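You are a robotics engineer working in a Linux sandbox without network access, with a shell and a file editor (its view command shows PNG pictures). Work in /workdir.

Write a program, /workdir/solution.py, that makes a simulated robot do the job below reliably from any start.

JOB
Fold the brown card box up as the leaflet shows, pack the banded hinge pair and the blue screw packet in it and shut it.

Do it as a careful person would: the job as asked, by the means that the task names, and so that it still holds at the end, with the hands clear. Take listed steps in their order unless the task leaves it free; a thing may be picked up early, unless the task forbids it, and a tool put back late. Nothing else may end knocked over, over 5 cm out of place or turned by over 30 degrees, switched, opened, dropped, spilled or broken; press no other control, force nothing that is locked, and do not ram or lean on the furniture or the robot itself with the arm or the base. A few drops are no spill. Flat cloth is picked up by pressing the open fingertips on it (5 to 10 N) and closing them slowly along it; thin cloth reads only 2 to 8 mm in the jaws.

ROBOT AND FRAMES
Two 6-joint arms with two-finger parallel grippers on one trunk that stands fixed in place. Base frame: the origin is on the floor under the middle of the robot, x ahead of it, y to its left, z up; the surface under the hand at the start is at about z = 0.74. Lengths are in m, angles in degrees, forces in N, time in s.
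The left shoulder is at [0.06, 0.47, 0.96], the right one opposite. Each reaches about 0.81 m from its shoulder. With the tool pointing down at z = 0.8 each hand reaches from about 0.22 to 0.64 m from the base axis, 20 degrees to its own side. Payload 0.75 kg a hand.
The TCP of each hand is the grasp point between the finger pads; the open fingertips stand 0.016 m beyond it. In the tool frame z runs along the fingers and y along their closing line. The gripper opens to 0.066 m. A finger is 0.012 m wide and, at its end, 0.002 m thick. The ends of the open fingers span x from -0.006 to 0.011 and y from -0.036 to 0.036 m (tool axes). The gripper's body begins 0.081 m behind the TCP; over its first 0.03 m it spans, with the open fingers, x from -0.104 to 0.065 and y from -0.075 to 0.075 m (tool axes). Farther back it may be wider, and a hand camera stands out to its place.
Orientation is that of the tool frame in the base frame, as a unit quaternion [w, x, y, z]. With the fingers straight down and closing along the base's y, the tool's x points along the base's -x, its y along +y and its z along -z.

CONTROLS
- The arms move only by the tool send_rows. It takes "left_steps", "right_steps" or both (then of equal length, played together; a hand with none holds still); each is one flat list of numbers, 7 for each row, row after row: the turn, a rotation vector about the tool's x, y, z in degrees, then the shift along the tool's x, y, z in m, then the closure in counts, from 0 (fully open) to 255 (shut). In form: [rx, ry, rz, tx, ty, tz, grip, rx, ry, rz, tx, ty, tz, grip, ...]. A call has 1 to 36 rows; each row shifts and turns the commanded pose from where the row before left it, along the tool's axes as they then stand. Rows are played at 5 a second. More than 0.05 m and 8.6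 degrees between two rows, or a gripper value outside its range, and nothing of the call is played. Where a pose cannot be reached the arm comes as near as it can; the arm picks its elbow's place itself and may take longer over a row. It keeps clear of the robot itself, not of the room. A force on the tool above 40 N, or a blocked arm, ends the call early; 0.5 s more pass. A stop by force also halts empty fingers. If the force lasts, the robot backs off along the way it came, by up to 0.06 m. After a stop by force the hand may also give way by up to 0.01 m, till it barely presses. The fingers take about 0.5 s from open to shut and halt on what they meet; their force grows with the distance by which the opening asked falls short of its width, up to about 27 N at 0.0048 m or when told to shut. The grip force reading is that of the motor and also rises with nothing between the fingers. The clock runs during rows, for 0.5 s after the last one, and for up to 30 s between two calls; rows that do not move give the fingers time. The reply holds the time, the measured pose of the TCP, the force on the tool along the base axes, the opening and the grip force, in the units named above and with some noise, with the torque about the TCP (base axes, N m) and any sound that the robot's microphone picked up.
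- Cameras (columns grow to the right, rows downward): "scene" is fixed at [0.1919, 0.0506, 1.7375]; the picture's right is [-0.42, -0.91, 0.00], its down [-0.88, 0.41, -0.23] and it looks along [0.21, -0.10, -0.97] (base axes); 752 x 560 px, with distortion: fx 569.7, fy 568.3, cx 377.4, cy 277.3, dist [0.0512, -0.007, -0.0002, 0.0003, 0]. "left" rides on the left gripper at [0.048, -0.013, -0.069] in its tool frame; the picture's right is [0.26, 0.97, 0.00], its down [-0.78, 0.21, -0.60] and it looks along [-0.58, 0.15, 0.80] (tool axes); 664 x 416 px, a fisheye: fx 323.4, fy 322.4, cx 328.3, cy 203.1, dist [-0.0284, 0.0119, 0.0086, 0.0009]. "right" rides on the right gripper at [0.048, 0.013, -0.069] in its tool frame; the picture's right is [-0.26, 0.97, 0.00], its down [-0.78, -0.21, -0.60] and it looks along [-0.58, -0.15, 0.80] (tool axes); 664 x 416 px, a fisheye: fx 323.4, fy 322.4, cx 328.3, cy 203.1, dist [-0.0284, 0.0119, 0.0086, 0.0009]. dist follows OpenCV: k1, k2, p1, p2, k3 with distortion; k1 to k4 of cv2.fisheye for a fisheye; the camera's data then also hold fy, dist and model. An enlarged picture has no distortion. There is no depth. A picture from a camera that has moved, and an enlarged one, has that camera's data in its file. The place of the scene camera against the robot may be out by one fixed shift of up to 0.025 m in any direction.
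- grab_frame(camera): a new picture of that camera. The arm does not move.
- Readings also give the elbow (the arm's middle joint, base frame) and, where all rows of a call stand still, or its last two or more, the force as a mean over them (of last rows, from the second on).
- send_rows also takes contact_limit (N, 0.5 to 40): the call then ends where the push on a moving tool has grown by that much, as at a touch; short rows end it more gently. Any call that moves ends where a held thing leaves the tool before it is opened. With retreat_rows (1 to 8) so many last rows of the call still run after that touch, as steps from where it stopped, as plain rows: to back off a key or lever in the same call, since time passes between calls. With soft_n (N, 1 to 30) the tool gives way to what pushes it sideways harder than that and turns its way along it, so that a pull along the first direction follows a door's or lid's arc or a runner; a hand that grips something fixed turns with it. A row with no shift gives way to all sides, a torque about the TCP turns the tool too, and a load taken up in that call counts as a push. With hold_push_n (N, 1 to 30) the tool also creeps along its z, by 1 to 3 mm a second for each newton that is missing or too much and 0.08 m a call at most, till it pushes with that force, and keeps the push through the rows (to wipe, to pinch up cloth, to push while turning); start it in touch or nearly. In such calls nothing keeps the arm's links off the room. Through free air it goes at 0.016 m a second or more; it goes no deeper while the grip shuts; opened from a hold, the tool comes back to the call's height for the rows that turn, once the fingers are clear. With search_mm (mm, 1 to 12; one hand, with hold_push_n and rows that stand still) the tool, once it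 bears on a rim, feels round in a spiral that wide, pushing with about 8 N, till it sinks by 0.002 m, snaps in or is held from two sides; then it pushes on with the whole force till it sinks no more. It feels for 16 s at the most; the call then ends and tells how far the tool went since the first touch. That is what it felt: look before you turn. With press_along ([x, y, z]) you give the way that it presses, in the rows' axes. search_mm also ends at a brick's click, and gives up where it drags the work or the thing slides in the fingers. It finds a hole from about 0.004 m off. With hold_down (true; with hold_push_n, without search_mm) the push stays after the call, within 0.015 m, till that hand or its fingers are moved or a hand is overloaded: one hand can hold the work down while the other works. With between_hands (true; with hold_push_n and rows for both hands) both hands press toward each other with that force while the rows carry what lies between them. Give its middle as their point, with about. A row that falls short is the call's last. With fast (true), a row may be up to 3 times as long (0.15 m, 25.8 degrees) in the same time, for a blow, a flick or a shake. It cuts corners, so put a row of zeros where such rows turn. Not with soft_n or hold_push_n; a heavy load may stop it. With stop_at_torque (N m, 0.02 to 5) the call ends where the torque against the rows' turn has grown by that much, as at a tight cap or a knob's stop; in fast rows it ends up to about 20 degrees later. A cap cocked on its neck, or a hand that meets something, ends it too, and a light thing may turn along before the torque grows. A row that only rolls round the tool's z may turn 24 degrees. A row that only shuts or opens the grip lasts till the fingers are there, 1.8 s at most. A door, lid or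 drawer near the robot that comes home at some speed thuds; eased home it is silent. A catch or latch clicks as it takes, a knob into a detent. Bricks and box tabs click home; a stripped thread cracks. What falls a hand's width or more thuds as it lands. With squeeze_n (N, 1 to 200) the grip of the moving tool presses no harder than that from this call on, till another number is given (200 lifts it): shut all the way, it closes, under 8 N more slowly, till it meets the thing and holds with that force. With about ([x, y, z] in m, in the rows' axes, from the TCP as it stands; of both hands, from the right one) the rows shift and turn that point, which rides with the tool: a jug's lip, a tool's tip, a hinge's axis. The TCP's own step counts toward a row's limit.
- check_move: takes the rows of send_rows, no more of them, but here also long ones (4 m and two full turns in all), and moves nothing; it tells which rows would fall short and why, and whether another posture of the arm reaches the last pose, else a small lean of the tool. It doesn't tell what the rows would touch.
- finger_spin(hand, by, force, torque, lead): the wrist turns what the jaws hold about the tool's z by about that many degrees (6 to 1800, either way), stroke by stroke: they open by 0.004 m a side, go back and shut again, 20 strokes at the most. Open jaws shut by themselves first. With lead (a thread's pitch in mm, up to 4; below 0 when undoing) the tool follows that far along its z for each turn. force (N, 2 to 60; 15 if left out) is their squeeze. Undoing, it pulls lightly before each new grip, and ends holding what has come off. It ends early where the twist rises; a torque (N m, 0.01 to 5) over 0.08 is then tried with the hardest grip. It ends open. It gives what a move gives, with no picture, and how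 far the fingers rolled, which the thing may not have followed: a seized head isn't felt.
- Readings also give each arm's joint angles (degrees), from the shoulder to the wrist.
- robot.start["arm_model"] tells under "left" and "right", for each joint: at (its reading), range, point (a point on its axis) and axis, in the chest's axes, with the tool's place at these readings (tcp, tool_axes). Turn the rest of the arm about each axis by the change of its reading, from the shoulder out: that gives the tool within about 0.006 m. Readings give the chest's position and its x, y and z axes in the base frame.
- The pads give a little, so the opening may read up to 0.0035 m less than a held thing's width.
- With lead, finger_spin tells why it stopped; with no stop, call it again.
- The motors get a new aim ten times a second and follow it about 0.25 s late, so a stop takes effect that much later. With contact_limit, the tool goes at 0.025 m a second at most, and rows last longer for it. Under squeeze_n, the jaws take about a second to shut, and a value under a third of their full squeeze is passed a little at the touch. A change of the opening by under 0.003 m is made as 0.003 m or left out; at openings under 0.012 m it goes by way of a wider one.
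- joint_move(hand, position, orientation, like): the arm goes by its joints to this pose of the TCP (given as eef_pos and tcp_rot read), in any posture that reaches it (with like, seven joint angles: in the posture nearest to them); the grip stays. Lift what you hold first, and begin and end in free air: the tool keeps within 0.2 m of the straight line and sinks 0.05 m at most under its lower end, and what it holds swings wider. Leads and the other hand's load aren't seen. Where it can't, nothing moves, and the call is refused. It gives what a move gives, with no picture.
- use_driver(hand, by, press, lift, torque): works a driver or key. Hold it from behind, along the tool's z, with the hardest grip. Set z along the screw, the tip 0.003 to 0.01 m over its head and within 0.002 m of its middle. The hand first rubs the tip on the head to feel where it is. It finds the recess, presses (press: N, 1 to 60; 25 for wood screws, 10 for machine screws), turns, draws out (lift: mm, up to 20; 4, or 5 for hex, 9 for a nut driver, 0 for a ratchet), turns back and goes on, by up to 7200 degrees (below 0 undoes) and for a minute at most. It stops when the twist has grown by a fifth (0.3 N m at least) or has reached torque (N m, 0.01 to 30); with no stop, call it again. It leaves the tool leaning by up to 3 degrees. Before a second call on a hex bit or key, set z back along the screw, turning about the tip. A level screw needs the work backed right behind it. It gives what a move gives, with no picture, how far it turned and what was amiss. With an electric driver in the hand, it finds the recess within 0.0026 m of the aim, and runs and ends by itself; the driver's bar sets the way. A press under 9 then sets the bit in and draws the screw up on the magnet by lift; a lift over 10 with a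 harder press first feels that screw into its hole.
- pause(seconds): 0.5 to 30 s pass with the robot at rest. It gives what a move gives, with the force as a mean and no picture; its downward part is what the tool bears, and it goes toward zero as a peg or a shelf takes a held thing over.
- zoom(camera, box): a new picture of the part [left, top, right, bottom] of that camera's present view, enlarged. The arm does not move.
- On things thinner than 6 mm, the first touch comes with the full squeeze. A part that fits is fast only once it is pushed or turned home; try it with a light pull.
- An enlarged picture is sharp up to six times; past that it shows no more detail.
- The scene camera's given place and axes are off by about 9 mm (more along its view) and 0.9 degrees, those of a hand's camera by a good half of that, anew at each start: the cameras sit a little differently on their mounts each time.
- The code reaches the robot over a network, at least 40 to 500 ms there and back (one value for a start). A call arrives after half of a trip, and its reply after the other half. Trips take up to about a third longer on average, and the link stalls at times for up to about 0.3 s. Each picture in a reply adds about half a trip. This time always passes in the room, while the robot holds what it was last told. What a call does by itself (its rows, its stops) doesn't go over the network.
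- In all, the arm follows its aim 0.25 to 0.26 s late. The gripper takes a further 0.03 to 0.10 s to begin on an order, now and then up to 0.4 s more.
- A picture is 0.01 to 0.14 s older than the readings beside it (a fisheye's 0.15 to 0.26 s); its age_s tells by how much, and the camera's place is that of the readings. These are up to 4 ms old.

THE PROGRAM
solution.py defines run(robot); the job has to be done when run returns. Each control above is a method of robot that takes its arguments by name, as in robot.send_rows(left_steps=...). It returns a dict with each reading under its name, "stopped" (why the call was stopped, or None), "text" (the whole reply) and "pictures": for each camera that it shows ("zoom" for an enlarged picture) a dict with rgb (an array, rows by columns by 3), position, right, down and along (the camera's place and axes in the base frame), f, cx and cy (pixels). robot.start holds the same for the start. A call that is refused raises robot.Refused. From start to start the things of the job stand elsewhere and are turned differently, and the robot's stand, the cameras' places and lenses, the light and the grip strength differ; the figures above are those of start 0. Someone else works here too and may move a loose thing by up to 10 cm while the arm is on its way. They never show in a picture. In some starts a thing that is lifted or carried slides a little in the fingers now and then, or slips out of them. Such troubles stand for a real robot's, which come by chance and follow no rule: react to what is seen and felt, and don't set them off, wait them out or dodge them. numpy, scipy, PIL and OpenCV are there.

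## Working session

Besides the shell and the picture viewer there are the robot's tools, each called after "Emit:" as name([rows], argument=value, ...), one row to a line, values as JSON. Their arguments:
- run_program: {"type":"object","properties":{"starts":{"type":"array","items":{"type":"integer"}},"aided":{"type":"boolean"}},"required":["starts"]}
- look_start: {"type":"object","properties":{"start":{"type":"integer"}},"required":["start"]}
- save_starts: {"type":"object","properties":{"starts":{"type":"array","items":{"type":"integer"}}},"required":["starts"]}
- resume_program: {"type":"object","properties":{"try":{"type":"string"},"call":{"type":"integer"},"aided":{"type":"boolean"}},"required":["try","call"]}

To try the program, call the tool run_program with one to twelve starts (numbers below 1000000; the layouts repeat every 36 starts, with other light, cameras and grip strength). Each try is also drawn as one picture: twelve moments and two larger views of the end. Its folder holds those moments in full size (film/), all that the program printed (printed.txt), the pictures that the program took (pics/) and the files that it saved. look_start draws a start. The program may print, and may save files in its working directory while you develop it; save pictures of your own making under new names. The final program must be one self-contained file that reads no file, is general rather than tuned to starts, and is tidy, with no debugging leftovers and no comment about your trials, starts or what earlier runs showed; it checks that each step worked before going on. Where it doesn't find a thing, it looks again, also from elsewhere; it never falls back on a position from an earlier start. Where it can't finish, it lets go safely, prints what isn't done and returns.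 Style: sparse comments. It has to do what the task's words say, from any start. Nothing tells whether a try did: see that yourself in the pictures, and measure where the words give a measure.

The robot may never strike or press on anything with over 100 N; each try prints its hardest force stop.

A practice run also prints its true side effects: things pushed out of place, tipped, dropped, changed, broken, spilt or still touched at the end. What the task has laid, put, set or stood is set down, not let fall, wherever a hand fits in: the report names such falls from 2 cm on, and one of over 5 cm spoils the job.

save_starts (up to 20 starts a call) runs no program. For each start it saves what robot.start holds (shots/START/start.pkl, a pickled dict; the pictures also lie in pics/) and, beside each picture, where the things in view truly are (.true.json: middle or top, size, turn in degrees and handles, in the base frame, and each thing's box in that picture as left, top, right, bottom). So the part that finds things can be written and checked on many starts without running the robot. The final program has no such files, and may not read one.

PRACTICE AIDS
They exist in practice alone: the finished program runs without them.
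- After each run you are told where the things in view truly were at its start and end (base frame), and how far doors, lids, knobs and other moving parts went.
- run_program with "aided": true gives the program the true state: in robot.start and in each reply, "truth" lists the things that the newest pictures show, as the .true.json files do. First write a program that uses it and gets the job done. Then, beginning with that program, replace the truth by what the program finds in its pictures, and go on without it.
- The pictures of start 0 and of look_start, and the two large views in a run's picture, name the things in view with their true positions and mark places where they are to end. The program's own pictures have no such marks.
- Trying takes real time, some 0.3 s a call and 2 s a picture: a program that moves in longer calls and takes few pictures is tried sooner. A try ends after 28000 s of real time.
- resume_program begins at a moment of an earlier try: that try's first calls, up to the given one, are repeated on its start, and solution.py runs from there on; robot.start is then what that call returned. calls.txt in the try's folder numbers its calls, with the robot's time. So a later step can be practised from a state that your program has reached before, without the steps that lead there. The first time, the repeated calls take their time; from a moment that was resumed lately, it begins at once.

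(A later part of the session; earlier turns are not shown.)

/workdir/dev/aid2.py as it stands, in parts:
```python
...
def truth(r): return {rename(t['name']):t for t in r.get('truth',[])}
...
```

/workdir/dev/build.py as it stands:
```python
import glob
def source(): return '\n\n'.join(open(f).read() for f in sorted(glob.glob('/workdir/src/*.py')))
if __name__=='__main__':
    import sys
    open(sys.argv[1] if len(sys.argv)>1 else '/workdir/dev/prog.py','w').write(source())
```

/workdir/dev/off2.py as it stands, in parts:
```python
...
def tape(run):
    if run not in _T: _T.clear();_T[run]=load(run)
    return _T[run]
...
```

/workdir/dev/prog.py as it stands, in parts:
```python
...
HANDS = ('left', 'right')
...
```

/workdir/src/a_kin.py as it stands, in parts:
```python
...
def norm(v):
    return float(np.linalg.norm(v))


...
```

```bash
cd /workdir/dev; python build.py; cat > t35.py <<'E'
from off2 import *
import re
for d in sorted(sum((glob.glob(f'/workdir/runs/{a}*') for a in sys.argv[1:]),[])):
    run=d.split('/')[-1];T=tape(run);tags={int(l.split()[0]):l.split()[1] for l in open(d+'/log.txt') if re.match(r'\d+ ',l)};last={};o=[]
    for i,(name,k,r) in enumerate(T):
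        for n,t in truth(r).items():
            if 'centre' not in t or n.startswith('brown'): continue
            c=1000*np.array(t['centre'])
            if n in last and norm(c-last[n][0])>12:
                tg=[tags[j].split('/')[0] for j in range(last[n][1]+1,i+1) if j in tags]
                if not any(x in('carry','drag','put_back') for x in tg): o.append(f"{n[:8]} {last[n][1]}-{i} {np.int32(last[n][0])}>{np.int32(c)} {sorted(set(tg))} dist%.0f"%min(norm(1000*np.array(r[h+'_eef_pos'])-last[n][0]) for h in HANDS if h+'_eef_pos' in r) if 'left_eef_pos' in r else f'{n[:8]} {i} {np.int32(last[n][0])}>{np.int32(c)} {sorted(set(tg))}')
            last[n]=c,i
    print(run,*o[:5],sep='\n   ')
E
python t35.py 053 057 | cut -c1-160
```

```text
053_start11
   back wal 75-76 [447 344 741]>[422 285 742] ['tow'] dist155
   front wa 75-76 [422 152 741]>[392  93 742] ['tow'] dist51
   near sid 75-76 [324 262 741]>[296 207 742] ['tow'] dist108
   far side 75-76 [545 233 741]>[517 172 742] ['tow'] dist145
   wall top 75-76 [418 124 742]>[387  65 742] ['tow'] dist75
053_start12
   near bac 59-60 [335 250 742]>[301 275 742] ['tow'] dist64
   wall top 59-60 [380   6 741]>[403  49 741] ['tow'] dist94
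   front wa 59-60 [388  34 741]>[404  77 741] ['tow'] dist75
   far fron 59-60 [495   2 742]>[516  71 742] ['tow'] dist70
   inner wa 59-60 [372 -20 742]>[402  21 742] ['tow'] dist115
053_start19
   black co 0-1 [ 437 -662  791]>[ 437 -278  791] ['get_ready'] dist420
   steel ro 0-1 [ 437 -722  809]>[ 437 -218  809] ['get_ready'] dist461
   lugged w 0-1 [ 505 -686  805]>[ 505 -254  805] ['get_ready'] dist459
   parts bo 0-1 [ 439 -692  765]>[ 439 -248  765] ['get_ready'] dist458
   near sid 78-79 [425 233 741]>[325 207 742] ['tow'] dist52
053_start24
   near fro 62-63 [415 -71 742]>[323  41 742] ['tow'] dist139
   far back 62-63 [481 217 742]>[503 275 742] ['tow'] dist94
   far wing 62-63 [417 287 742]>[474 366 742] ['tow'] dist39
   back wal 62-63 [391 151 741]>[394 254 741] ['tow'] dist105
   front wa 62-63 [505  -5 741]>[432  64 741] ['tow'] dist162
053_start27
   back wal 101-102 [437 381 741]>[416 283 741] ['tow'] dist190
   front wa 101-102 [408 190 742]>[380  92 742] ['tow'] dist18
   far side 101-102 [533 269 741]>[508 166 742] ['tow'] dist152
   near sid 101-102 [312 302 741]>[288 209 742] ['tow'] dist140
   wall top 101-102 [404 162 742]>[374  65 742] ['tow'] dist37
053_start3
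   back wal 58-59 [460 194 741]>[417 259 741] ['tow'] dist64
   near sid 58-59 [348  98 741]>[298 172 742] ['tow'] dist97
   front wa 58-59 [459   1 741]>[401  66 742] ['tow'] dist186
   far side 58-59 [571  96 741]>[520 153 742] ['tow'] dist188
   near bac 58-59 [349 195 741]>[306 267 742] ['tow'] dist59
053_start5
   inner wa 62-63 [379 308 742]>[251 346 741] ['tow'] dist128
   wall top 62-63 [378 280 741]>[265 322 741] ['tow'] dist136
   front wa 62-63 [377 252 741]>[280 297 742] ['tow'] dist148
   back wal 62-63 [370  59 741]>[377 130 741] ['tow'] dist34
   far back 62-63 [259  63 741]>[281  75 742] ['tow'] dist90
053_start8
   far fron 62-63 [416 -93 742]>[511  66 742] ['tow'] dist155
   front wa 62-63 [306 -77 741]>[399  66 741] ['tow'] dist201
   wall top 62-63 [ 302 -105  741]>[399  38 741] ['tow'] dist223
   near win 62-63 [245 222 742]>[297 353 742] ['tow'] dist131
   near bac 62-63 [221 129 742]>[287 258 742] ['tow'] dist216
057_start0
   near fro 59-60 [382 -65 741]>[311  51 742] ['tow'] dist122
   far back 59-60 [457 220 742]>[505 273 742] ['tow'] dist91
   front wa 59-60 [474  -2 741]>[421  67 741] ['tow'] dist126
   far wing 59-60 [395 293 742]>[482 366 742] ['tow'] dist71
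   wall top 59-60 [490 -25 741]>[425  39 741] ['tow'] dist150
057_start1
   back wal 57-58 [358 235 741]>[394 268 741] ['tow'] dist70
   front wa 57-58 [355  41 741]>[397  74 742] ['tow'] dist145
   far side 57-58 [468 136 741]>[507 173 742] ['tow'] dist86
   near sid 57-58 [245 140 741]>[284 169 742] ['tow'] dist157
   wall top 57-58 [354  13 742]>[397  46 742] ['tow'] dist172
057_start11
   banded h 60-61 [369 -30 749]>[438 -18 749] ['pick'] dist40
   banded h 100-101 [430 -26 749]>[428 -47 749] ['tow'] dist118
   back wal 100-101 [447 344 741]>[412 296 741] ['tow'] dist41
   inner wa 100-101 [414  96 741]>[398  47 741] ['tow'] dist88
   wall top 100-101 [418 124 741]>[400  74 741] ['tow'] dist108
057_start13
   near fro 75-76 [372  54 742]>[308  74 742] ['tow'] dist30
   back wal 75-76 [451 263 741]>[408 274 741] ['tow'] dist60
   wall top 75-76 [486  44 741]>[421  52 741] ['tow'] dist137
   lid 75-76 [437 353 741]>[403 365 741] ['tow'] dist45
   front wa 75-76 [482  72 741]>[419  81 741] ['tow'] dist134
057_start26
   near bac 98-99 [375 307 742]>[311 300 742] ['tow'] dist42
   far fron 98-99 [439  19 742]>[496  69 742] ['tow'] dist37
   wall top 98-99 [333  63 741]>[381  62 741] ['tow'] dist116
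   front wa 98-99 [350  86 741]>[386  90 741] ['tow'] dist105
   inner wa 98-99 [316  40 741]>[376  34 742] ['tow'] dist133
057_start31
   black co 0-1 [ 337 -612  791]>[ 337 -228  791] ['get_ready'] dist355
   steel ro 0-1 [ 337 -672  809]>[ 337 -168  809] ['get_ready'] dist395
   lugged w 0-1 [ 405 -636  805]>[ 405 -204  805] ['get_ready'] dist379
   black co 18-19 [ 337 -228  791]>[ 337 -612  791] [] dist243
   parts bo 0-19 [ 339 -642  765]>[ 339 -198  765] ['calibrate', 'get_ready'] dist395
057_start5
   wall top 62-63 [378 281 741]>[275 330 741] ['tow'] dist115
   inner wa 62-63 [379 308 742]>[263 355 741] ['tow'] dist103
   front wa 62-63 [377 252 741]>[288 305 742] ['tow'] dist133
   far back 62-63 [259  63 742]>[273  82 742] ['tow'] dist83
   back wal 62-63 [370  59 741]>[374 131 741] ['tow'] dist39
057_start8
   wall top 62-63 [ 302 -105  741]>[401  40 741] ['tow'] dist222
   far fron 62-63 [416 -93 742]>[512  69 742] ['tow'] dist152
   front wa 62-63 [306 -77 741]>[401  68 741] ['tow'] dist200
   far wing 62-63 [445 195 742]>[498 357 742] ['tow'] dist117
   inner wa 62-63 [ 298 -132  741]>[401  12 742] ['tow'] dist244
```

```bash
cd /workdir/dev; sed -i "s/if 'centre' not in t or n.startswith('brown'): continue/if n not in('banded hinge pair','blue screw packet'): continue/" t35.py; python t35.py 052 053 057 | cut -c1-160; cat ../runs/057_start11/printed.txt; ls ../runs/057_start11
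```

```text
052_start0
   blue scr 633-634 [348  69 764]>[344 126 764] ['lid_over'] dist73
053_start11
053_start12
   blue scr 642-643 [562 -12 751]>[554  -5 768] ['back_out'] dist55
   blue scr 643-644 [554  -5 768]>[559  -6 751] ['back_out'] dist43
   banded h 686-687 [339  25 752]>[341  69 752] ['lid_over'] dist44
   blue scr 686-687 [343  83 754]>[343 133 754] ['lid_over'] dist87
053_start19
   banded h 714-715 [330  16 752]>[334  62 752] ['lid_over'] dist46
   blue scr 714-715 [342  75 754]>[342 128 754] ['lid_over'] dist80
053_start24
   banded h 716-717 [330  23 752]>[328  63 752] ['lid_over'] dist42
   blue scr 716-717 [330  84 754]>[330 130 754] ['lid_over'] dist88
053_start27
   banded h 760-761 [323  28 752]>[321  67 752] ['lid_over'] dist48
   blue scr 760-761 [331  89 754]>[332 132 754] ['lid_over'] dist91
053_start3
053_start5
053_start8
057_start0
   banded h 627-628 [350  24 752]>[350  66 752] ['lid_over'] dist48
   blue scr 627-628 [349  83 754]>[350 132 754] ['lid_over'] dist89
057_start1
   banded h 590-591 [ 424 -186  749]>[ 328 -167  749] ['pick'] dist40
057_start11
   banded h 60-61 [369 -30 749]>[438 -18 749] ['pick'] dist40
   banded h 100-101 [430 -26 749]>[428 -47 749] ['tow'] dist118
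057_start13
   banded h 653-654 [334  24 752]>[331  69 752] ['lid_over'] dist51
   blue scr 653-654 [328  84 754]>[329 132 754] ['lid_over'] dist93
057_start26
057_start31
057_start5
057_start8
FAILED raise_lid the box is not found again
calls.txt
film
film.png
log.txt
looks.pkl
map.png
pics
printed.txt
solution.py
state_clear_way.pkl
state_crease_lid.pkl
state_fold_ears.pkl
state_fold_front.pkl
state_raise_lid.pkl
state_raise_sides.pkl
tape.pkl
```

```bash
cd /workdir; python dev/build.py; cat solution.py; cat dev/chk.py | head -40; python dev/chk.py 405 2>&1 | tail -12
```

```text
import sys;sys.path.insert(0,'/workdir/dev')
from drive import *
def run(robot): drive(robot)
"""Dry run: reach, joint limits, and clearance between the arms and to the table."""
import sys;sys.path.insert(0,'/workdir/dev')
from aid2 import *
import os, hand, itertools, pickle
from scipy.spatial import cKDTree
def cloud(P):
    out=[P]
    for i,j in itertools.combinations(range(len(P)),2):
        n=int(norm(P[i]-P[j])/8)+1;out.append(P[i]+(P[j]-P[i])*np.linspace(0,1,n+1)[:,None])
    A=np.vstack(out);return A[np.unique((A/6).round(),axis=0,return_index=True)[1]]
CL={}
def body(arm,way):
    g=int(round(way.gap/6)*6)
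    if g not in CL: CL[g]={n:cloud(P*1000)-TIP for n,P in hand.parts(g/1000).items()}
    B={n:(way.tip+P@way.R.T,0) for n,P in CL[g].items()};pts=arm.chain(arm.q)[3];B['arm']=(np.linspace(pts[3],pts[2],20),45);return B
class Fake:
    n=0;stage=None
    def __init__(s): s.start=pickle.load(open('/workdir/shots/25/start.pkl','rb'))
    def __getattr__(s,n): return lambda **k: s.start
class Dry(Job):
    worst={};rows=0
    def play(s,paths,**k):
        n=max(len(p) for p in paths.values());s.rows+=n+4
        for i in range(n):
            for h,p in paths.items():
                a=s.arms[h];q0=a.q;a.row(p[min(i,len(p)-1)]);w=a.way
                s.low(h[0]+' limit',min((a.q-LOWEST).min(),(HIGHEST-a.q).min()),'q%d'%(1+np.minimum(a.q-LOWEST,HIGHEST-a.q).argmin()));s.low(h[0]+' jump',-np.abs(a.q-q0).max())
                s.low(h[0]+' reach',606-norm(a.chain(a.q)[3][3]-a.shoulder));s.low(h[0]+' q5',abs(a.q[4]))
                B=body(a,w);s.low(h[0]+' table',*min((P[:,2].min()-r-TABLE,n) for n,(P,r) in B.items() if n[0]!='f'))
                s.low(h[0]+' body',min((P[P[:,2]<860,0].min(initial=999)-r for P,r in B.values()))-172)
                if h=='right':
                    rod=np.array([(x,-168,z) for x in range(337,490,10) for z in(770,800,830,868)]);T=cKDTree(rod);s.low('r rod',*min((T.query(P,distance_upper_bound=90)[0].min()-r,n) for n,(P,r) in B.items()))
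            if i%2==0 and norm(s.arms['left'].way.tip-s.arms['right'].way.tip)<400:
                A,B=(body(a,a.way) for a in s.arms.values())
                T={m:(cKDTree(P),r) for m,(P,r) in B.items()};s.low('hands',*min((t.query(P,distance_upper_bound=40+r+r2)[0].min()-r-r2,n+'/'+m) for n,(P,r2) in A.items() for m,(t,r) in T.items()))
        f=sys._getframe(1)
        while f.f_code.co_name in('move','swing','stand','park','come','leave','survey'): f=f.f_back
        lim={'limit':5,'jump':-14,'reach':10,'q5':8,'table':12,'body':12,'hands':25,'rod':20}
        bad=[f'{k} {v:.0f}{n}' for k,(v,n) in s.worst.items() if v<lim[k.split()[-1]]]
        if bad: print(f.f_code.co_name,f.f_lineno,bad)
lock_front 1014 ['hands 21rail/rail']
lock_front 1015 ['hands 21rail/rail']
lock_front 1019 ['hands 21rail/rail']
## crease_lid 627
let_go 875 ['l jump -18']
let_go 875 ['l jump -17']
let_go 875 ['l jump -15']
## raise_lid 971
## shut 1028
lid_over 1055 ['r rod 17motor']
lid_over 1057 ['r rod 18motor']
lid_over 1060 ['l table 10rail']
```

Emit:
run_program(starts=[37,41,47,49,67,45,48,51,38,43,69,71], aided=true)

```text
start 37: the program ran to its end; ended at 2064 s after 744 calls; force stops 0; side effects: none; picture: runs/058_start37/film.png
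truly, at the start (base frame, m): brown card box middle [0.356, 0.138, 0.741], turned -1.0 degrees; banded hinge pair middle [0.424, -0.186, 0.749], turned 54.0 degrees; brown card box inside top [0.356, 0.14, 0.743], turned -1.0 degrees; blue screw packet middle [0.598, -0.18, 0.751], turned -124.0 degrees; brown card box left side middle [0.245, 0.14, 0.741], turned to -0.0 degrees (shut 90.0, open 0.0); brown card box front wall middle [0.355, 0.041, 0.741], turned to -0.0 degrees (shut 90.0, open 0.0); brown card box back wall middle [0.358, 0.235, 0.741], turned to -0.0 degrees (shut 90.0, open 0.0); brown card box wall top middle [0.354, 0.013, 0.741], turned to -0.0 degrees (shut 90.0, open 0.0); brown card box left front ear middle [0.243, 0.042, 0.741], turned to -0.0 degrees (shut 90.0, open 0.0); brown card box left back ear middle [0.247, 0.236, 0.741], turned to 0.0 degrees (shut 90.0, open 0.0); brown card box right side middle [0.468, 0.136, 0.741], turned to -0.0 degrees (shut 90.0, open 0.0); brown card box inner wall middle [0.354, -0.015, 0.741], turned to -0.0 degrees (shut 90.0, open 0.0); brown card box right front ear middle [0.466, 0.039, 0.741], turned to -0.0 degrees (shut 90.0, open 0.0); brown card box right back ear middle [0.469, 0.232, 0.741], turned to 0.0 degrees (shut 90.0, open 0.0); brown card box lid middle [0.36, 0.326, 0.741], turned to -0.0 degrees (shut 90.0, open 0.0); brown card box left lid wing middle [0.259, 0.331, 0.741], turned to 0.0 degrees (shut 90.0, open 0.0)
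truly, at the end (base frame, m): brown card box middle [0.334, 0.092, 0.741], turned 0.0 degrees; steel rod middle [0.387, -0.318, 0.809], turned -90.0 degrees; brown card box wall top middle [0.333, 0.023, 0.792], turned to 80.9 degrees (shut 90.0, open 0.0); brass finial middle [0.324, -0.318, 0.769], turned -90.0 degrees; brown card box left front ear middle [0.276, 0.024, 0.767], turned to 89.6 degrees (shut 90.0, open 0.0); brown card box front wall middle [0.333, 0.02, 0.767], turned to 89.5 degrees (shut 90.0, open 0.0); brown card box inner wall middle [0.333, 0.027, 0.768], turned to 98.2 degrees (shut 90.0, open 0.0); brown card box lid flap middle [0.333, 0.032, 0.768], turned to 86.2 degrees (shut 90.0, open 0.0); black coil spring middle [0.387, -0.378, 0.791], turned -90.0 degrees; lugged wing middle [0.455, -0.354, 0.805], turned 90.0 degrees; parts board middle [0.389, -0.348, 0.765], turned -90.0 degrees; brass tension collar middle [0.324, -0.378, 0.755], turned -90.0 degrees; brown card box lid middle [0.334, 0.099, 0.79], turned to 93.5 degrees (shut 90.0, open 0.0); brown card box left lid wing middle [0.254, 0.096, 0.771], turned to 97.4 degrees (shut 90.0, open 0.0); brown card box left side middle [0.247, 0.092, 0.767], turned to 89.4 degrees (shut 90.0, open 0.0); brown card box right lid wing middle [0.413, 0.096, 0.771], turned to 98.9 degrees (shut 90.0, open 0.0)
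truly, parts that move: brown card box left side turns from 90 (shut) to 0 (open) degrees: -0 at the start, -0 to 138.9 on the way, 89.4 at the end; brown card box front wall turns from 90 (shut) to 0 (open) degrees: -0 at the start, -0.2 to 90.6 on the way, 89.5 at the end; brown card box back wall turns from 90 (shut) to 0 (open) degrees: -0 at the start, -1.8 to 90.6 on the way, 87.6 at the end; brown card box wall top turns from 90 (shut) to 0 (open) degrees: -0 at the start, -0.1 to 83.5 on the way, 80.9 at the end; brown card box left front ear turns from 90 (shut) to 0 (open) degrees: -0 at the start, -9.1 to 150.3 on the way, 89.6 at the end; brown card box left back ear turns from 90 (shut) to 0 (open) degrees: 0 at the start, -9.1 to 152.4 on the way, 89.6 at the end; brown card box right side turns from 90 (shut) to 0 (open) degrees: -0 at the start, -0 to 146.4 on the way, 88.8 at the end; brown card box inner wall turns from 90 (shut) to 0 (open) degrees: -0 at the start, -0 to 125.3 on the way, 98.2 at the end
DONE shut t2062

start 41: the program ran to its end; ended at 2120 s after 722 calls; force stops 0; side effects: none; picture: runs/058_start41/film.png
truly, at the start (base frame, m): brown card box middle [0.373, 0.155, 0.741], turned 178.0 degrees; banded hinge pair middle [0.381, -0.181, 0.749], turned -20.0 degrees; brown card box inside top [0.373, 0.154, 0.743], turned 178.0 degrees; blue screw packet middle [0.592, -0.146, 0.751], turned 168.0 degrees; brown card box front wall middle [0.377, 0.252, 0.741], turned to -0.0 degrees (shut 90.0, open 0.0); brown card box wall top middle [0.378, 0.28, 0.741], turned to -0.0 degrees (shut 90.0, open 0.0); brown card box inner wall middle [0.379, 0.308, 0.741], turned to 0.0 degrees (shut 90.0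, open 0.0); brown card box right side middle [0.262, 0.16, 0.741], turned to -0.0 degrees (shut 90.0, open 0.0); brown card box right front ear middle [0.266, 0.257, 0.741], turned to -0.0 degrees (shut 90.0, open 0.0); brown card box left side middle [0.485, 0.151, 0.741], turned to -0.0 degrees (shut 90.0, open 0.0); brown card box left front ear middle [0.489, 0.249, 0.741], turned to -0.0 degrees (shut 90.0, open 0.0); brown card box lid flap middle [0.363, -0.12, 0.741], turned to 0.0 degrees (shut 90.0, open 0.0); brown card box back wall middle [0.37, 0.059, 0.741], turned to -0.0 degrees (shut 90.0, open 0.0); brown card box lid middle [0.367, -0.033, 0.741], turned to 0.0 degrees (shut 90.0, open 0.0); brown card box right back ear middle [0.259, 0.063, 0.741], turned to 0.0 degrees (shut 90.0, open 0.0); brown card box right lid wing middle [0.266, -0.032, 0.741], turned to 0.0 degrees (shut 90.0, open 0.0)
truly, at the end (base frame, m): brown card box middle [0.333, 0.095, 0.741], turned 0.0 degrees; brown card box inside top [0.333, 0.097, 0.743], turned 0.0 degrees; brown card box wall top middle [0.333, 0.027, 0.792], turned to 78.0 degrees (shut 90.0, open 0.0); brown card box front wall middle [0.333, 0.023, 0.767], turned to 89.6 degrees (shut 90.0, open 0.0); brown card box left front ear middle [0.275, 0.027, 0.767], turned to 89.6 degrees (shut 90.0, open 0.0); brown card box inner wall middle [0.333, 0.031, 0.768], turned to 101.0 degrees (shut 90.0, open 0.0); brown card box lid flap middle [0.333, 0.035, 0.766], turned to 85.7 degrees (shut 90.0, open 0.0); steel rod middle [0.437, -0.318, 0.809], turned -90.0 degrees; brass finial middle [0.374, -0.318, 0.769], turned -90.0 degrees; brown card box lid middle [0.333, 0.102, 0.789], turned to 94.1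 degrees (shut 90.0, open 0.0); brown card box left lid wing middle [0.254, 0.1, 0.77], turned to 98.9 degrees (shut 90.0, open 0.0); brown card box left side middle [0.246, 0.095, 0.767], turned to 89.6 degrees (shut 90.0, open 0.0); black coil spring middle [0.437, -0.378, 0.791], turned -90.0 degrees; brass tension collar middle [0.374, -0.378, 0.755], turned -90.0 degrees; brown card box right lid wing middle [0.412, 0.1, 0.77], turned to 98.2 degrees (shut 90.0, open 0.0); brown card box right side middle [0.419, 0.095, 0.767], turned to 89.7 degrees (shut 90.0, open 0.0)
truly, parts that move: brown card box front wall turns from 90 (shut) to 0 (open) degrees: -0 at the start, -0.3 to 90.6 on the way, 89.6 at the end; brown card box wall top turns from 90 (shut) to 0 (open) degrees: -0 at the start, -0.8 to 80.2 on the way, 78 at the end; brown card box inner wall turns from 90 (shut) to 0 (open) degrees: 0 at the start, 0 to 129 on the way, 101 at the end; brown card box right side turns from 90 (shut) to 0 (open) degrees: -0 at the start, -0.2 to 146.6 on the way, 89.7 at the end; brown card box right front ear turns from 90 (shut) to 0 (open) degrees: -0 at the start, -27.9 to 155.8 on the way, 89.6 at the end; brown card box left side turns from 90 (shut) to 0 (open) degrees: -0 at the start, -0.2 to 142.5 on the way, 89.6 at the end; brown card box left front ear turns from 90 (shut) to 0 (open) degrees: -0 at the start, -18 to 150.1 on the way, 89.6 at the end; brown card box lid flap turns from 90 (shut) to 0 (open) degrees: 0 at the start, 0 to 121.9 on the way, 85.7 at the end
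DONE shut t2117

start 47: the program ran to its end; ended at 1641 s after 582 calls; force stops 1, the hardest at 40 N; side effects: pk box on the floor; picture: runs/058_start47/film.png
truly, at the start (base frame, m): brown card box middle [0.434, 0.247, 0.741], turned -8.0 degrees; banded hinge pair middle [0.369, -0.03, 0.749], turned 105.0 degrees; brown card box inside top [0.435, 0.249, 0.743], turned -8.0 degrees; blue screw packet middle [0.584, -0.063, 0.751], turned 91.0 degrees; brown card box left side middle [0.324, 0.262, 0.741], turned to -0.0 degrees (shut 90.0, open 0.0); brown card box left back ear middle [0.336, 0.357, 0.741], turned to 0.0 degrees (shut 90.0, open 0.0); brown card box back wall middle [0.447, 0.343, 0.741], turned to -0.0 degrees (shut 90.0, open 0.0); brown card box left front ear middle [0.311, 0.165, 0.741], turned to -0.0 degrees (shut 90.0, open 0.0); brown card box front wall middle [0.422, 0.152, 0.741], turned to -0.0 degrees (shut 90.0, open 0.0); brown card box left lid wing middle [0.359, 0.45, 0.741], turned to 0.0 degrees (shut 90.0, open 0.0); brown card box wall top middle [0.418, 0.123, 0.741], turned to -0.0 degrees (shut 90.0, open 0.0); brown card box lid middle [0.459, 0.434, 0.741], turned to -0.0 degrees (shut 90.0, open 0.0); brown card box right side middle [0.545, 0.233, 0.741], turned to -0.0 degrees (shut 90.0, open 0.0); brown card box right back ear middle [0.558, 0.328, 0.741], turned to 0.0 degrees (shut 90.0, open 0.0); brown card box inner wall middle [0.414, 0.096, 0.741], turned to -0.0 degrees (shut 90.0, open 0.0); brown card box right front ear middle [0.532, 0.136, 0.741], turned to -0.0 degrees (shut 90.0, open 0.0)
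truly, at the end (base frame, m): banded hinge pair middle [0.366, -0.302, 0.749], turned 105.0 degrees; blue screw packet middle [0.584, -0.063, 0.751], turned 91.0 degrees; brass finial middle [0.424, -0.168, 0.769], turned -90.0 degrees; steel rod middle [0.487, -0.168, 0.809], turned -90.0 degrees; brass tension collar middle [0.424, -0.228, 0.755], turned -90.0 degrees; black coil spring middle [0.487, -0.228, 0.791], turned -90.0 degrees; parts board middle [0.489, -0.198, 0.765], turned -90.0 degrees; lugged wing middle [0.555, -0.204, 0.805], turned 90.0 degrees; twin barrel middle [0.424, -0.42, 0.78], turned -90.0 degrees
truly, parts that move: brown card box left side turns from 90 (shut) to 0 (open) degrees: -0 at the start, -0 to 147.5 on the way, 89.4 at the end; brown card box left back ear turns from 90 (shut) to 0 (open) degrees: 0 at the start, -34.9 to 147.2 on the way, 83.2 at the end; brown card box back wall turns from 90 (shut) to 0 (open) degrees: -0 at the start, -1.2 to 52.6 on the way, 19.4 at the end; brown card box left front ear turns from 90 (shut) to 0 (open) degrees: -0 at the start, -34.4 to 148.2 on the way, 89.6 at the end; brown card box front wall turns from 90 (shut) to 0 (open) degrees: -0 at the start, -0.2 to 90.6 on the way, 89.5 at the end; brown card box left lid wing turns from 90 (shut) to 0 (open) degrees: 0 at the start, 0 to 163.6 on the way, 97.8 at the end; brown card box wall top turns from 90 (shut) to 0 (open) degrees: -0 at the start, -0.8 to 81.4 on the way, 78.9 at the end; brown card box lid turns from 90 (shut) to 0 (open) degrees: -0 at the start, -0.4 to 20.4 on the way, 5.2 at the end
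FAILED raise_lid the box is not found again

start 49: the program ran to its end; ended at 2034 s after 688 calls; force stops 0; side effects: none; picture: runs/058_start49/film.png
truly, at the start (base frame, m): brown card box middle [0.467, 0.167, 0.741], turned 9.0 degrees; banded hinge pair middle [0.533, -0.1, 0.749], turned 168.0 degrees; brown card box inside top [0.467, 0.169, 0.743], turned 9.0 degrees; blue screw packet middle [0.326, -0.044, 0.751], turned -24.0 degrees; steel rod middle [0.437, -0.268, 0.809], turned -90.0 degrees; brass finial middle [0.374, -0.268, 0.769], turned -90.0 degrees; brown card box left back ear middle [0.342, 0.245, 0.741], turned to 0.0 degrees (shut 90.0, open 0.0); brown card box left front ear middle [0.372, 0.053, 0.741], turned to -0.0 degrees (shut 90.0, open 0.0); brown card box left side middle [0.357, 0.15, 0.741], turned to -0.0 degrees (shut 90.0, open 0.0); lugged wing middle [0.505, -0.304, 0.805], turned 90.0 degrees; black coil spring middle [0.437, -0.328, 0.791], turned -90.0 degrees; brown card box back wall middle [0.452, 0.263, 0.741], turned to -0.0 degrees (shut 90.0, open 0.0); brown card box inner wall middle [0.491, 0.016, 0.741], turned to -0.0 degrees (shut 90.0, open 0.0); brown card box left lid wing middle [0.337, 0.34, 0.741], turned to 0.0 degrees (shut 90.0, open 0.0); brown card box wall top middle [0.487, 0.044, 0.741], turned to -0.0 degrees (shut 90.0, open 0.0); parts board middle [0.439, -0.298, 0.765], turned -90.0 degrees
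truly, at the end (base frame, m): brown card box middle [0.331, 0.095, 0.741], turned 0.0 degrees; brown card box inside top [0.331, 0.097, 0.743], turned 0.0 degrees; brown card box wall top middle [0.331, 0.027, 0.792], turned to 79.2 degrees (shut 90.0, open 0.0); steel rod middle [0.437, -0.268, 0.809], turned -90.0 degrees; brass finial middle [0.374, -0.268, 0.769], turned -90.0 degrees; brown card box front wall middle [0.331, 0.024, 0.767], turned to 89.5 degrees (shut 90.0, open 0.0); brown card box inner wall middle [0.331, 0.031, 0.768], turned to 99.9 degrees (shut 90.0, open 0.0); brown card box lid flap middle [0.331, 0.035, 0.767], turned to 85.6 degrees (shut 90.0, open 0.0); black coil spring middle [0.437, -0.328, 0.791], turned -90.0 degrees; brown card box lid middle [0.331, 0.102, 0.789], turned to 94.1 degrees (shut 90.0, open 0.0); parts board middle [0.439, -0.298, 0.765], turned -90.0 degrees; lugged wing middle [0.505, -0.304, 0.805], turned 90.0 degrees; brown card box left lid wing middle [0.252, 0.1, 0.771], turned to 98.0 degrees (shut 90.0, open 0.0); brown card box left side middle [0.244, 0.095, 0.767], turned to 89.6 degrees (shut 90.0, open 0.0); brown card box right lid wing middle [0.41, 0.1, 0.771], turned to 98.5 degrees (shut 90.0, open 0.0); brown card box right side middle [0.418, 0.096, 0.767], turned to 89.6 degrees (shut 90.0, open 0.0)
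truly, parts that move: brown card box left back ear turns from 90 (shut) to 0 (open) degrees: 0 at the start, -39.9 to 150.3 on the way, 89.4 at the end; brown card box left front ear turns from 90 (shut) to 0 (open) degrees: -0 at the start, -39.5 to 149.8 on the way, 89.6 at the end; brown card box left side turns from 90 (shut) to 0 (open) degrees: -0 at the start, -0 to 151 on the way, 89.6 at the end; brown card box back wall turns from 90 (shut) to 0 (open) degrees: -0 at the start, -1.1 to 90.5 on the way, 87.6 at the end; brown card box inner wall turns from 90 (shut) to 0 (open) degrees: -0 at the start, -0 to 126 on the way, 99.9 at the end; brown card box left lid wing turns from 90 (shut) to 0 (open) degrees: 0 at the start, 0 to 163.5 on the way, 98 at the end; brown card box wall top turns from 90 (shut) to 0 (open) degrees: -0 at the start, -0 to 81.5 on the way, 79.2 at the end; brown card box lid flap turns from 90 (shut) to 0 (open) degrees: 0 at the start, 0 to 127 on the way, 85.6 at the end
DONE shut t2032

start 67: the program ran to its end; ended at 574 s after 156 calls; force stops 0; side effects: none; picture: runs/058_start67/film.png
truly, at the start (base frame, m): brown card box middle [0.304, 0.28, 0.741], turned 17.0 degrees; banded hinge pair middle [0.512, -0.092, 0.749], turned -127.0 degrees; brown card box inside top [0.303, 0.282, 0.743], turned 17.0 degrees; blue screw packet middle [0.379, -0.063, 0.751], turned -82.0 degrees; lugged wing middle [0.405, -0.636, 0.805], turned -90.0 degrees; steel rod middle [0.337, -0.672, 0.809], turned -90.0 degrees; black coil spring middle [0.337, -0.612, 0.791], turned -90.0 degrees; parts board middle [0.339, -0.642, 0.765], turned -90.0 degrees; brown card box right side middle [0.41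, 0.313, 0.741], turned to -0.0 degrees (shut 90.0, open 0.0); twin barrel middle [0.274, -0.42, 0.78], turned -90.0 degrees; brown card box right back ear middle [0.383, 0.405, 0.741], turned to 0.0 degrees (shut 90.0, open 0.0); brown card box right front ear middle [0.438, 0.219, 0.741], turned to -0.0 degrees (shut 90.0, open 0.0); brown card box back wall middle [0.276, 0.373, 0.741], turned to -0.0 degrees (shut 90.0, open 0.0); brown card box front wall middle [0.332, 0.188, 0.741], turned to -0.0 degrees (shut 90.0, open 0.0); brown card box wall top middle [0.34, 0.161, 0.741], turned to -0.0 degrees (shut 90.0, open 0.0); brown card box inner wall middle [0.348, 0.134, 0.741], turned to -0.0 degrees (shut 90.0, open 0.0)
truly, at the end (base frame, m): brown card box middle [0.304, 0.28, 0.741], turned 17.0 degrees; banded hinge pair middle [0.505, -0.127, 0.749], turned -112.0 degrees; brown card box inside top [0.303, 0.282, 0.743], turned 17.0 degrees; blue screw packet middle [0.295, 0.002, 0.751], turned -71.0 degrees; steel rod middle [0.337, -0.168, 0.809], turned -90.0 degrees; brass finial middle [0.274, -0.168, 0.769], turned -90.0 degrees; black coil spring middle [0.337, -0.228, 0.791], turned -90.0 degrees; brass tension collar middle [0.274, -0.228, 0.755], turned -90.0 degrees; parts board middle [0.339, -0.198, 0.765], turned -90.0 degrees; lugged wing middle [0.405, -0.204, 0.805], turned 90.0 degrees; brown card box lid middle [0.249, 0.461, 0.741], turned to -0.0 degrees (shut 90.0, open 0.0); brown card box right lid wing middle [0.345, 0.493, 0.741], turned to 0.0 degrees (shut 90.0, open 0.0); brown card box back wall middle [0.276, 0.373, 0.741], turned to -0.0 degrees (shut 90.0, open 0.0); brown card box right back ear middle [0.383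, 0.405, 0.741], turned to 0.0 degrees (shut 90.0, open 0.0); brown card box left front ear middle [0.225, 0.155, 0.741], turned to -0.0 degrees (shut 90.0, open 0.0); brown card box lid flap middle [0.224, 0.544, 0.741], turned to 0.0 degrees (shut 90.0, open 0.0)
truly, parts that move: brown card box right side turns from 90 (shut) to 0 (open) degrees: -0 at the start, -0 to -0 on the way, -0 at the end; brown card box right back ear turns from 90 (shut) to 0 (open) degrees: 0 at the start, 0 to 0 on the way, 0 at the end; brown card box right front ear turns from 90 (shut) to 0 (open) degrees: -0 at the start, -0 to -0 on the way, -0 at the end; brown card box back wall turns from 90 (shut) to 0 (open) degrees: -0 at the start, -0 to -0 on the way, -0 at the end; brown card box front wall turns from 90 (shut) to 0 (open) degrees: -0 at the start, -0 to -0 on the way, -0 at the end; brown card box wall top turns from 90 (shut) to 0 (open) degrees: -0 at the start, -0 to -0 on the way, -0 at the end; brown card box inner wall turns from 90 (shut) to 0 (open) degrees: -0 at the start, -0 to -0 on the way, -0 at the end; brown card box lid turns from 90 (shut) to 0 (open) degrees: -0 at the start, -0 to -0 on the way, -0 at the end
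FAILED clear_way there is no room for folding

start 45: the program ran to its end; ended at 1845 s after 670 calls; force stops 0; side effects: none; picture: runs/058_start45/film.png
truly, at the start (base frame, m): brown card box middle [0.46, 0.148, 0.741], turned 1.0 degrees; banded hinge pair middle [0.435, -0.114, 0.749], turned -27.0 degrees; brown card box inside top [0.46, 0.15, 0.743], turned 1.0 degrees; blue screw packet middle [0.628, -0.076, 0.751], turned 147.0 degrees; steel rod middle [0.387, -0.218, 0.809], turned -90.0 degrees; lugged wing middle [0.455, -0.254, 0.805], turned 90.0 degrees; black coil spring middle [0.387, -0.278, 0.791], turned -90.0 degrees; brass finial middle [0.324, -0.218, 0.769], turned -90.0 degrees; parts board middle [0.389, -0.248, 0.765], turned -90.0 degrees; brass tension collar middle [0.324, -0.278, 0.755], turned -90.0 degrees; brown card box inner wall middle [0.461, -0.005, 0.741], turned to -0.0 degrees (shut 90.0, open 0.0); brown card box wall top middle [0.461, 0.023, 0.741], turned to -0.0 degrees (shut 90.0, open 0.0); brown card box left front ear middle [0.349, 0.05, 0.741], turned to -0.0 degrees (shut 90.0, open 0.0); brown card box front wall middle [0.461, 0.051, 0.741], turned to -0.0 degrees (shut 90.0, open 0.0); brown card box left side middle [0.348, 0.147, 0.741], turned to -0.0 degrees (shut 90.0, open 0.0); brown card box left back ear middle [0.347, 0.243, 0.741], turned to 0.0 degrees (shut 90.0, open 0.0)
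truly, at the end (base frame, m): brown card box middle [0.339, 0.095, 0.741], turned 0.0 degrees; brown card box inside top [0.339, 0.097, 0.743], turned 0.0 degrees; steel rod middle [0.387, -0.218, 0.809], turned -90.0 degrees; brass finial middle [0.324, -0.218, 0.769], turned -90.0 degrees; black coil spring middle [0.387, -0.278, 0.791], turned -90.0 degrees; brown card box wall top middle [0.34, 0.026, 0.792], turned to 78.7 degrees (shut 90.0, open 0.0); lugged wing middle [0.455, -0.254, 0.805], turned 90.0 degrees; brass tension collar middle [0.324, -0.278, 0.755], turned -90.0 degrees; brown card box front wall middle [0.34, 0.023, 0.767], turned to 89.6 degrees (shut 90.0, open 0.0); brown card box left front ear middle [0.282, 0.026, 0.767], turned to 89.6 degrees (shut 90.0, open 0.0); parts board middle [0.389, -0.248, 0.765], turned -90.0 degrees; brown card box inner wall middle [0.34, 0.03, 0.768], turned to 100.3 degrees (shut 90.0, open 0.0); brown card box lid flap middle [0.34, 0.035, 0.766], turned to 85.3 degrees (shut 90.0, open 0.0); brown card box lid middle [0.339, 0.102, 0.789], turned to 94.4 degrees (shut 90.0, open 0.0); brown card box left lid wing middle [0.26, 0.099, 0.77], turned to 97.6 degrees (shut 90.0, open 0.0); brown card box left side middle [0.253, 0.094, 0.767], turned to 89.6 degrees (shut 90.0, open 0.0)
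truly, parts that move: brown card box inner wall turns from 90 (shut) to 0 (open) degrees: -0 at the start, -0 to 111.9 on the way, 100.3 at the end; brown card box wall top turns from 90 (shut) to 0 (open) degrees: -0 at the start, -0 to 97.4 on the way, 78.7 at the end; brown card box left front ear turns from 90 (shut) to 0 (open) degrees: -0 at the start, -25.3 to 152.2 on the way, 89.6 at the end; brown card box front wall turns from 90 (shut) to 0 (open) degrees: -0 at the start, -0.7 to 90.6 on the way, 89.6 at the end; brown card box left side turns from 90 (shut) to 0 (open) degrees: -0 at the start, -0 to 145.2 on the way, 89.6 at the end; brown card box left back ear turns from 90 (shut) to 0 (open) degrees: 0 at the start, -25.3 to 150.4 on the way, 89.6 at the end; brown card box left lid wing turns from 90 (shut) to 0 (open) degrees: 0 at the start, 0 to 164.6 on the way, 97.6 at the end; brown card box lid flap turns from 90 (shut) to 0 (open) degrees: 0 at the start, 0 to 117 on the way, 85.3 at the end
DONE shut t1844

start 48: the program ran to its end; ended at 2224 s after 678 calls; force stops 0; side effects: none; picture: runs/058_start48/film.png
truly, at the start (base frame, m): brown card box middle [0.415, 0.127, 0.741], turned -16.0 degrees; banded hinge pair middle [0.39, -0.151, 0.749], turned -18.0 degrees; brown card box inside top [0.416, 0.129, 0.743], turned -16.0 degrees; blue screw packet middle [0.606, 0.037, 0.751], turned -93.0 degrees; brown card box back wall middle [0.442, 0.22, 0.741], turned to -0.0 degrees (shut 90.0, open 0.0); brown card box left back ear middle [0.335, 0.25, 0.741], turned to 0.0 degrees (shut 90.0, open 0.0); brown card box lid middle [0.468, 0.308, 0.741], turned to -0.0 degrees (shut 90.0, open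 0.0); brown card box left lid wing middle [0.372, 0.339, 0.741], turned to 0.0 degrees (shut 90.0, open 0.0); brown card box inner wall middle [0.372, -0.02, 0.741], turned to -0.0 degrees (shut 90.0, open 0.0); brass finial middle [0.374, -0.268, 0.769], turned -90.0 degrees; brown card box wall top middle [0.38, 0.007, 0.741], turned to -0.0 degrees (shut 90.0, open 0.0); brown card box left side middle [0.308, 0.158, 0.741], turned to -0.0 degrees (shut 90.0, open 0.0); brown card box right back ear middle [0.549, 0.188, 0.741], turned to 0.0 degrees (shut 90.0, open 0.0); brown card box right lid wing middle [0.565, 0.282, 0.741], turned to 0.0 degrees (shut 90.0, open 0.0); brown card box front wall middle [0.388, 0.034, 0.741], turned to -0.0 degrees (shut 90.0, open 0.0); brown card box lid flap middle [0.492, 0.391, 0.741], turned to 0.0 degrees (shut 90.0, open 0.0)
truly, at the end (base frame, m): brown card box middle [0.339, 0.095, 0.741], turned 1.0 degrees; brown card box inside top [0.339, 0.097, 0.743], turned 1.0 degrees; steel rod middle [0.437, -0.268, 0.809], turned -90.0 degrees; brown card box wall top middle [0.339, 0.026, 0.792], turned to 78.7 degrees (shut 90.0, open 0.0); brass finial middle [0.374, -0.268, 0.769], turned -90.0 degrees; brown card box front wall middle [0.339, 0.023, 0.767], turned to 89.6 degrees (shut 90.0, open 0.0); brown card box inner wall middle [0.339, 0.03, 0.768], turned to 100.3 degrees (shut 90.0, open 0.0); brown card box left front ear middle [0.282, 0.026, 0.767], turned to 89.6 degrees (shut 90.0, open 0.0); brown card box lid flap middle [0.339, 0.035, 0.766], turned to 85.4 degrees (shut 90.0, open 0.0); black coil spring middle [0.437, -0.328, 0.791], turned -90.0 degrees; lugged wing middle [0.505, -0.304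, 0.805], turned 90.0 degrees; brass tension collar middle [0.374, -0.328, 0.755], turned -90.0 degrees; parts board middle [0.439, -0.298, 0.765], turned -90.0 degrees; brown card box lid middle [0.339, 0.102, 0.789], turned to 94.4 degrees (shut 90.0, open 0.0); brown card box left lid wing middle [0.259, 0.099, 0.77], turned to 97.9 degrees (shut 90.0, open 0.0); brown card box left side middle [0.252, 0.094, 0.767], turned to 89.6 degrees (shut 90.0, open 0.0)
truly, parts that move: brown card box back wall turns from 90 (shut) to 0 (open) degrees: -0 at the start, -1.2 to 90.6 on the way, 87.6 at the end; brown card box left back ear turns from 90 (shut) to 0 (open) degrees: 0 at the start, -37.5 to 149.2 on the way, 89.6 at the end; brown card box lid turns from 90 (shut) to 0 (open) degrees: -0 at the start, -0.5 to 94.4 on the way, 94.4 at the end; brown card box left lid wing turns from 90 (shut) to 0 (open) degrees: 0 at the start, 0 to 164.6 on the way, 97.9 at the end; brown card box inner wall turns from 90 (shut) to 0 (open) degrees: -0 at the start, -0 to 130.8 on the way, 100.3 at the end; brown card box wall top turns from 90 (shut) to 0 (open) degrees: -0 at the start, -0 to 81 on the way, 78.7 at the end; brown card box left side turns from 90 (shut) to 0 (open) degrees: -0 at the start, -0 to 148.7 on the way, 89.6 at the end; brown card box right back ear turns from 90 (shut) to 0 (open) degrees: 0 at the start, -38.9 to 157 on the way, 89.6 at the end
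DONE shut t2220

start 51: the program ran to its end; ended at 2008 s after 732 calls; force stops 0; side effects: none; picture: runs/058_start51/film.png
truly, at the start (base frame, m): brown card box middle [0.374, 0.244, 0.741], turned -3.0 degrees; banded hinge pair middle [0.344, 0.003, 0.749], turned 23.0 degrees; brown card box inside top [0.374, 0.246, 0.743], turned -3.0 degrees; blue screw packet middle [0.561, -0.028, 0.751], turned 42.0 degrees; steel rod middle [0.387, -0.672, 0.809], turned -90.0 degrees; black coil spring middle [0.387, -0.612, 0.791], turned -90.0 degrees; lugged wing middle [0.455, -0.636, 0.805], turned -90.0 degrees; parts board middle [0.389, -0.642, 0.765], turned -90.0 degrees; twin barrel middle [0.324, -0.42, 0.78], turned -90.0 degrees; brown card box back wall middle [0.379, 0.341, 0.741], turned to -0.0 degrees (shut 90.0, open 0.0); brown card box lid middle [0.383, 0.432, 0.741], turned to -0.0 degrees (shut 90.0, open 0.0); brown card box left back ear middle [0.267, 0.346, 0.741], turned to 0.0 degrees (shut 90.0, open 0.0); brown card box right back ear middle [0.49, 0.335, 0.741], turned to 0.0 degrees (shut 90.0, open 0.0); brown card box left lid wing middle [0.282, 0.44, 0.741], turned to 0.0 degrees (shut 90.0, open 0.0); brown card box right lid wing middle [0.484, 0.431, 0.741], turned to 0.0 degrees (shut 90.0, open 0.0); brown card box lid flap middle [0.387, 0.519, 0.741], turned to 0.0 degrees (shut 90.0, open 0.0)
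truly, at the end (base frame, m): brown card box middle [0.334, 0.091, 0.741], turned 0.0 degrees; brown card box inside top [0.334, 0.092, 0.743], turned 0.0 degrees; steel rod middle [0.373, -0.163, 0.809], turned -87.0 degrees; brass finial middle [0.31, -0.167, 0.769], turned -87.0 degrees; black coil spring middle [0.376, -0.223, 0.791], turned -87.0 degrees; lugged wing middle [0.443, -0.195, 0.805], turned 93.0 degrees; brass tension collar middle [0.314, -0.227, 0.755], turned -87.0 degrees; parts board middle [0.377, -0.193, 0.765], turned -87.0 degrees; brown card box wall top middle [0.334, 0.022, 0.792], turned to 79.4 degrees (shut 90.0, open 0.0); brown card box front wall middle [0.334, 0.019, 0.767], turned to 89.5 degrees (shut 90.0, open 0.0); brown card box left front ear middle [0.277, 0.022, 0.767], turned to 89.6 degrees (shut 90.0, open 0.0); brown card box inner wall middle [0.334, 0.026, 0.768], turned to 99.6 degrees (shut 90.0, open 0.0); brown card box lid flap middle [0.334, 0.031, 0.764], turned to 84.6 degrees (shut 90.0, open 0.0); brown card box lid middle [0.334, 0.098, 0.788], turned to 95.1 degrees (shut 90.0, open 0.0); brown card box left side middle [0.247, 0.091, 0.767], turned to 89.8 degrees (shut 90.0, open 0.0); brown card box left lid wing middle [0.255, 0.096, 0.769], turned to 97.9 degrees (shut 90.0, open 0.0)
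truly, parts that move: brown card box back wall turns from 90 (shut) to 0 (open) degrees: -0 at the start, -1.2 to 90.6 on the way, 87.7 at the end; brown card box lid turns from 90 (shut) to 0 (open) degrees: -0 at the start, -0.6 to 95.1 on the way, 95.1 at the end; brown card box left back ear turns from 90 (shut) to 0 (open) degrees: 0 at the start, -18.7 to 149.4 on the way, 89.7 at the end; brown card box right back ear turns from 90 (shut) to 0 (open) degrees: 0 at the start, -48.1 to 156.6 on the way, 89.5 at the end; brown card box left lid wing turns from 90 (shut) to 0 (open) degrees: 0 at the start, 0 to 164.6 on the way, 97.9 at the end; brown card box right lid wing turns from 90 (shut) to 0 (open) degrees: 0 at the start, 0 to 167.1 on the way, 99.5 at the end; brown card box lid flap turns from 90 (shut) to 0 (open) degrees: 0 at the start, 0 to 117 on the way, 84.6 at the end; brown card box wall top turns from 90 (shut) to 0 (open) degrees: -0 at the start, -0.1 to 81.6 on the way, 79.4 at the end
DONE shut t2007

start 38: the program ran to its end; ended at 1811 s after 621 calls; force stops 0; side effects: none; picture: runs/058_start38/film.png
truly, at the start (base frame, m): brown card box middle [0.414, 0.135, 0.741], turned -18.0 degrees; banded hinge pair middle [0.32, -0.122, 0.749], turned 89.0 degrees; brown card box inside top [0.415, 0.137, 0.743], turned -18.0 degrees; blue screw packet middle [0.493, -0.133, 0.751], turned -73.0 degrees; steel rod middle [0.387, -0.268, 0.809], turned -90.0 degrees; lugged wing middle [0.455, -0.304, 0.805], turned 90.0 degrees; brass finial middle [0.324, -0.268, 0.769], turned -90.0 degrees; black coil spring middle [0.387, -0.328, 0.791], turned -90.0 degrees; brown card box inner wall middle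 [0.367, -0.011, 0.741], turned to -0.0 degrees (shut 90.0, open 0.0); parts board middle [0.389, -0.298, 0.765], turned -90.0 degrees; brown card box wall top middle [0.376, 0.016, 0.741], turned to -0.0 degrees (shut 90.0, open 0.0); brown card box left side middle [0.308, 0.169, 0.741], turned to -0.0 degrees (shut 90.0, open 0.0); brown card box right front ear middle [0.49, 0.008, 0.741], turned to -0.0 degrees (shut 90.0, open 0.0); brown card box left front ear middle [0.278, 0.076, 0.741], turned to -0.0 degrees (shut 90.0, open 0.0); brown card box front wall middle [0.384, 0.043, 0.741], turned to -0.0 degrees (shut 90.0, open 0.0); brass tension collar middle [0.324, -0.328, 0.755], turned -90.0 degrees
truly, at the end (base frame, m): steel rod middle [0.387, -0.268, 0.809], turned -90.0 degrees; brown card box wall top middle [0.339, 0.022, 0.792], turned to 80.4 degrees (shut 90.0, open 0.0); brass finial middle [0.324, -0.268, 0.769], turned -90.0 degrees; brown card box front wall middle [0.339, 0.019, 0.767], turned to 89.5 degrees (shut 90.0, open 0.0); brown card box inner wall middle [0.339, 0.026, 0.768], turned to 98.7 degrees (shut 90.0, open 0.0); black coil spring middle [0.387, -0.328, 0.791], turned -90.0 degrees; lugged wing middle [0.455, -0.304, 0.805], turned 90.0 degrees; brass tension collar middle [0.324, -0.328, 0.755], turned -90.0 degrees; brown card box lid middle [0.339, 0.097, 0.789], turned to 94.4 degrees (shut 90.0, open 0.0); parts board middle [0.389, -0.298, 0.765], turned -90.0 degrees; brown card box left side middle [0.252, 0.09, 0.767], turned to 89.6 degrees (shut 90.0, open 0.0); brown card box right side middle [0.425, 0.091, 0.767], turned to 89.7 degrees (shut 90.0, open 0.0); brown card box back wall middle [0.339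, 0.163, 0.767], turned to 87.7 degrees (shut 90.0, open 0.0); twin barrel middle [0.324, -0.52, 0.78], turned -90.0 degrees
truly, parts that move: brown card box inner wall turns from 90 (shut) to 0 (open) degrees: -0 at the start, -0.1 to 132.5 on the way, 98.7 at the end; brown card box wall top turns from 90 (shut) to 0 (open) degrees: -0 at the start, -0 to 82.9 on the way, 80.4 at the end; brown card box left side turns from 90 (shut) to 0 (open) degrees: -0 at the start, -0 to 148.3 on the way, 89.6 at the end; brown card box right front ear turns from 90 (shut) to 0 (open) degrees: -0 at the start, -49.3 to 156.9 on the way, 89.6 at the end; brown card box left front ear turns from 90 (shut) to 0 (open) degrees: -0 at the start, -34.9 to 152 on the way, 89.6 at the end; brown card box front wall turns from 90 (shut) to 0 (open) degrees: -0 at the start, -0.2 to 90.6 on the way, 89.5 at the end; brown card box left lid wing turns from 90 (shut) to 0 (open) degrees: 0 at the start, 0 to 162.1 on the way, 97.2 at the end; brown card box left back ear turns from 90 (shut) to 0 (open) degrees: 0 at the start, -34.9 to 148.7 on the way, 89.4 at the end
DONE shut t1809

start 43: the program ran to its end; ended at 2214 s after 677 calls; force stops 1, the hardest at 44 N; side effects: none; picture: runs/058_start43/film.png
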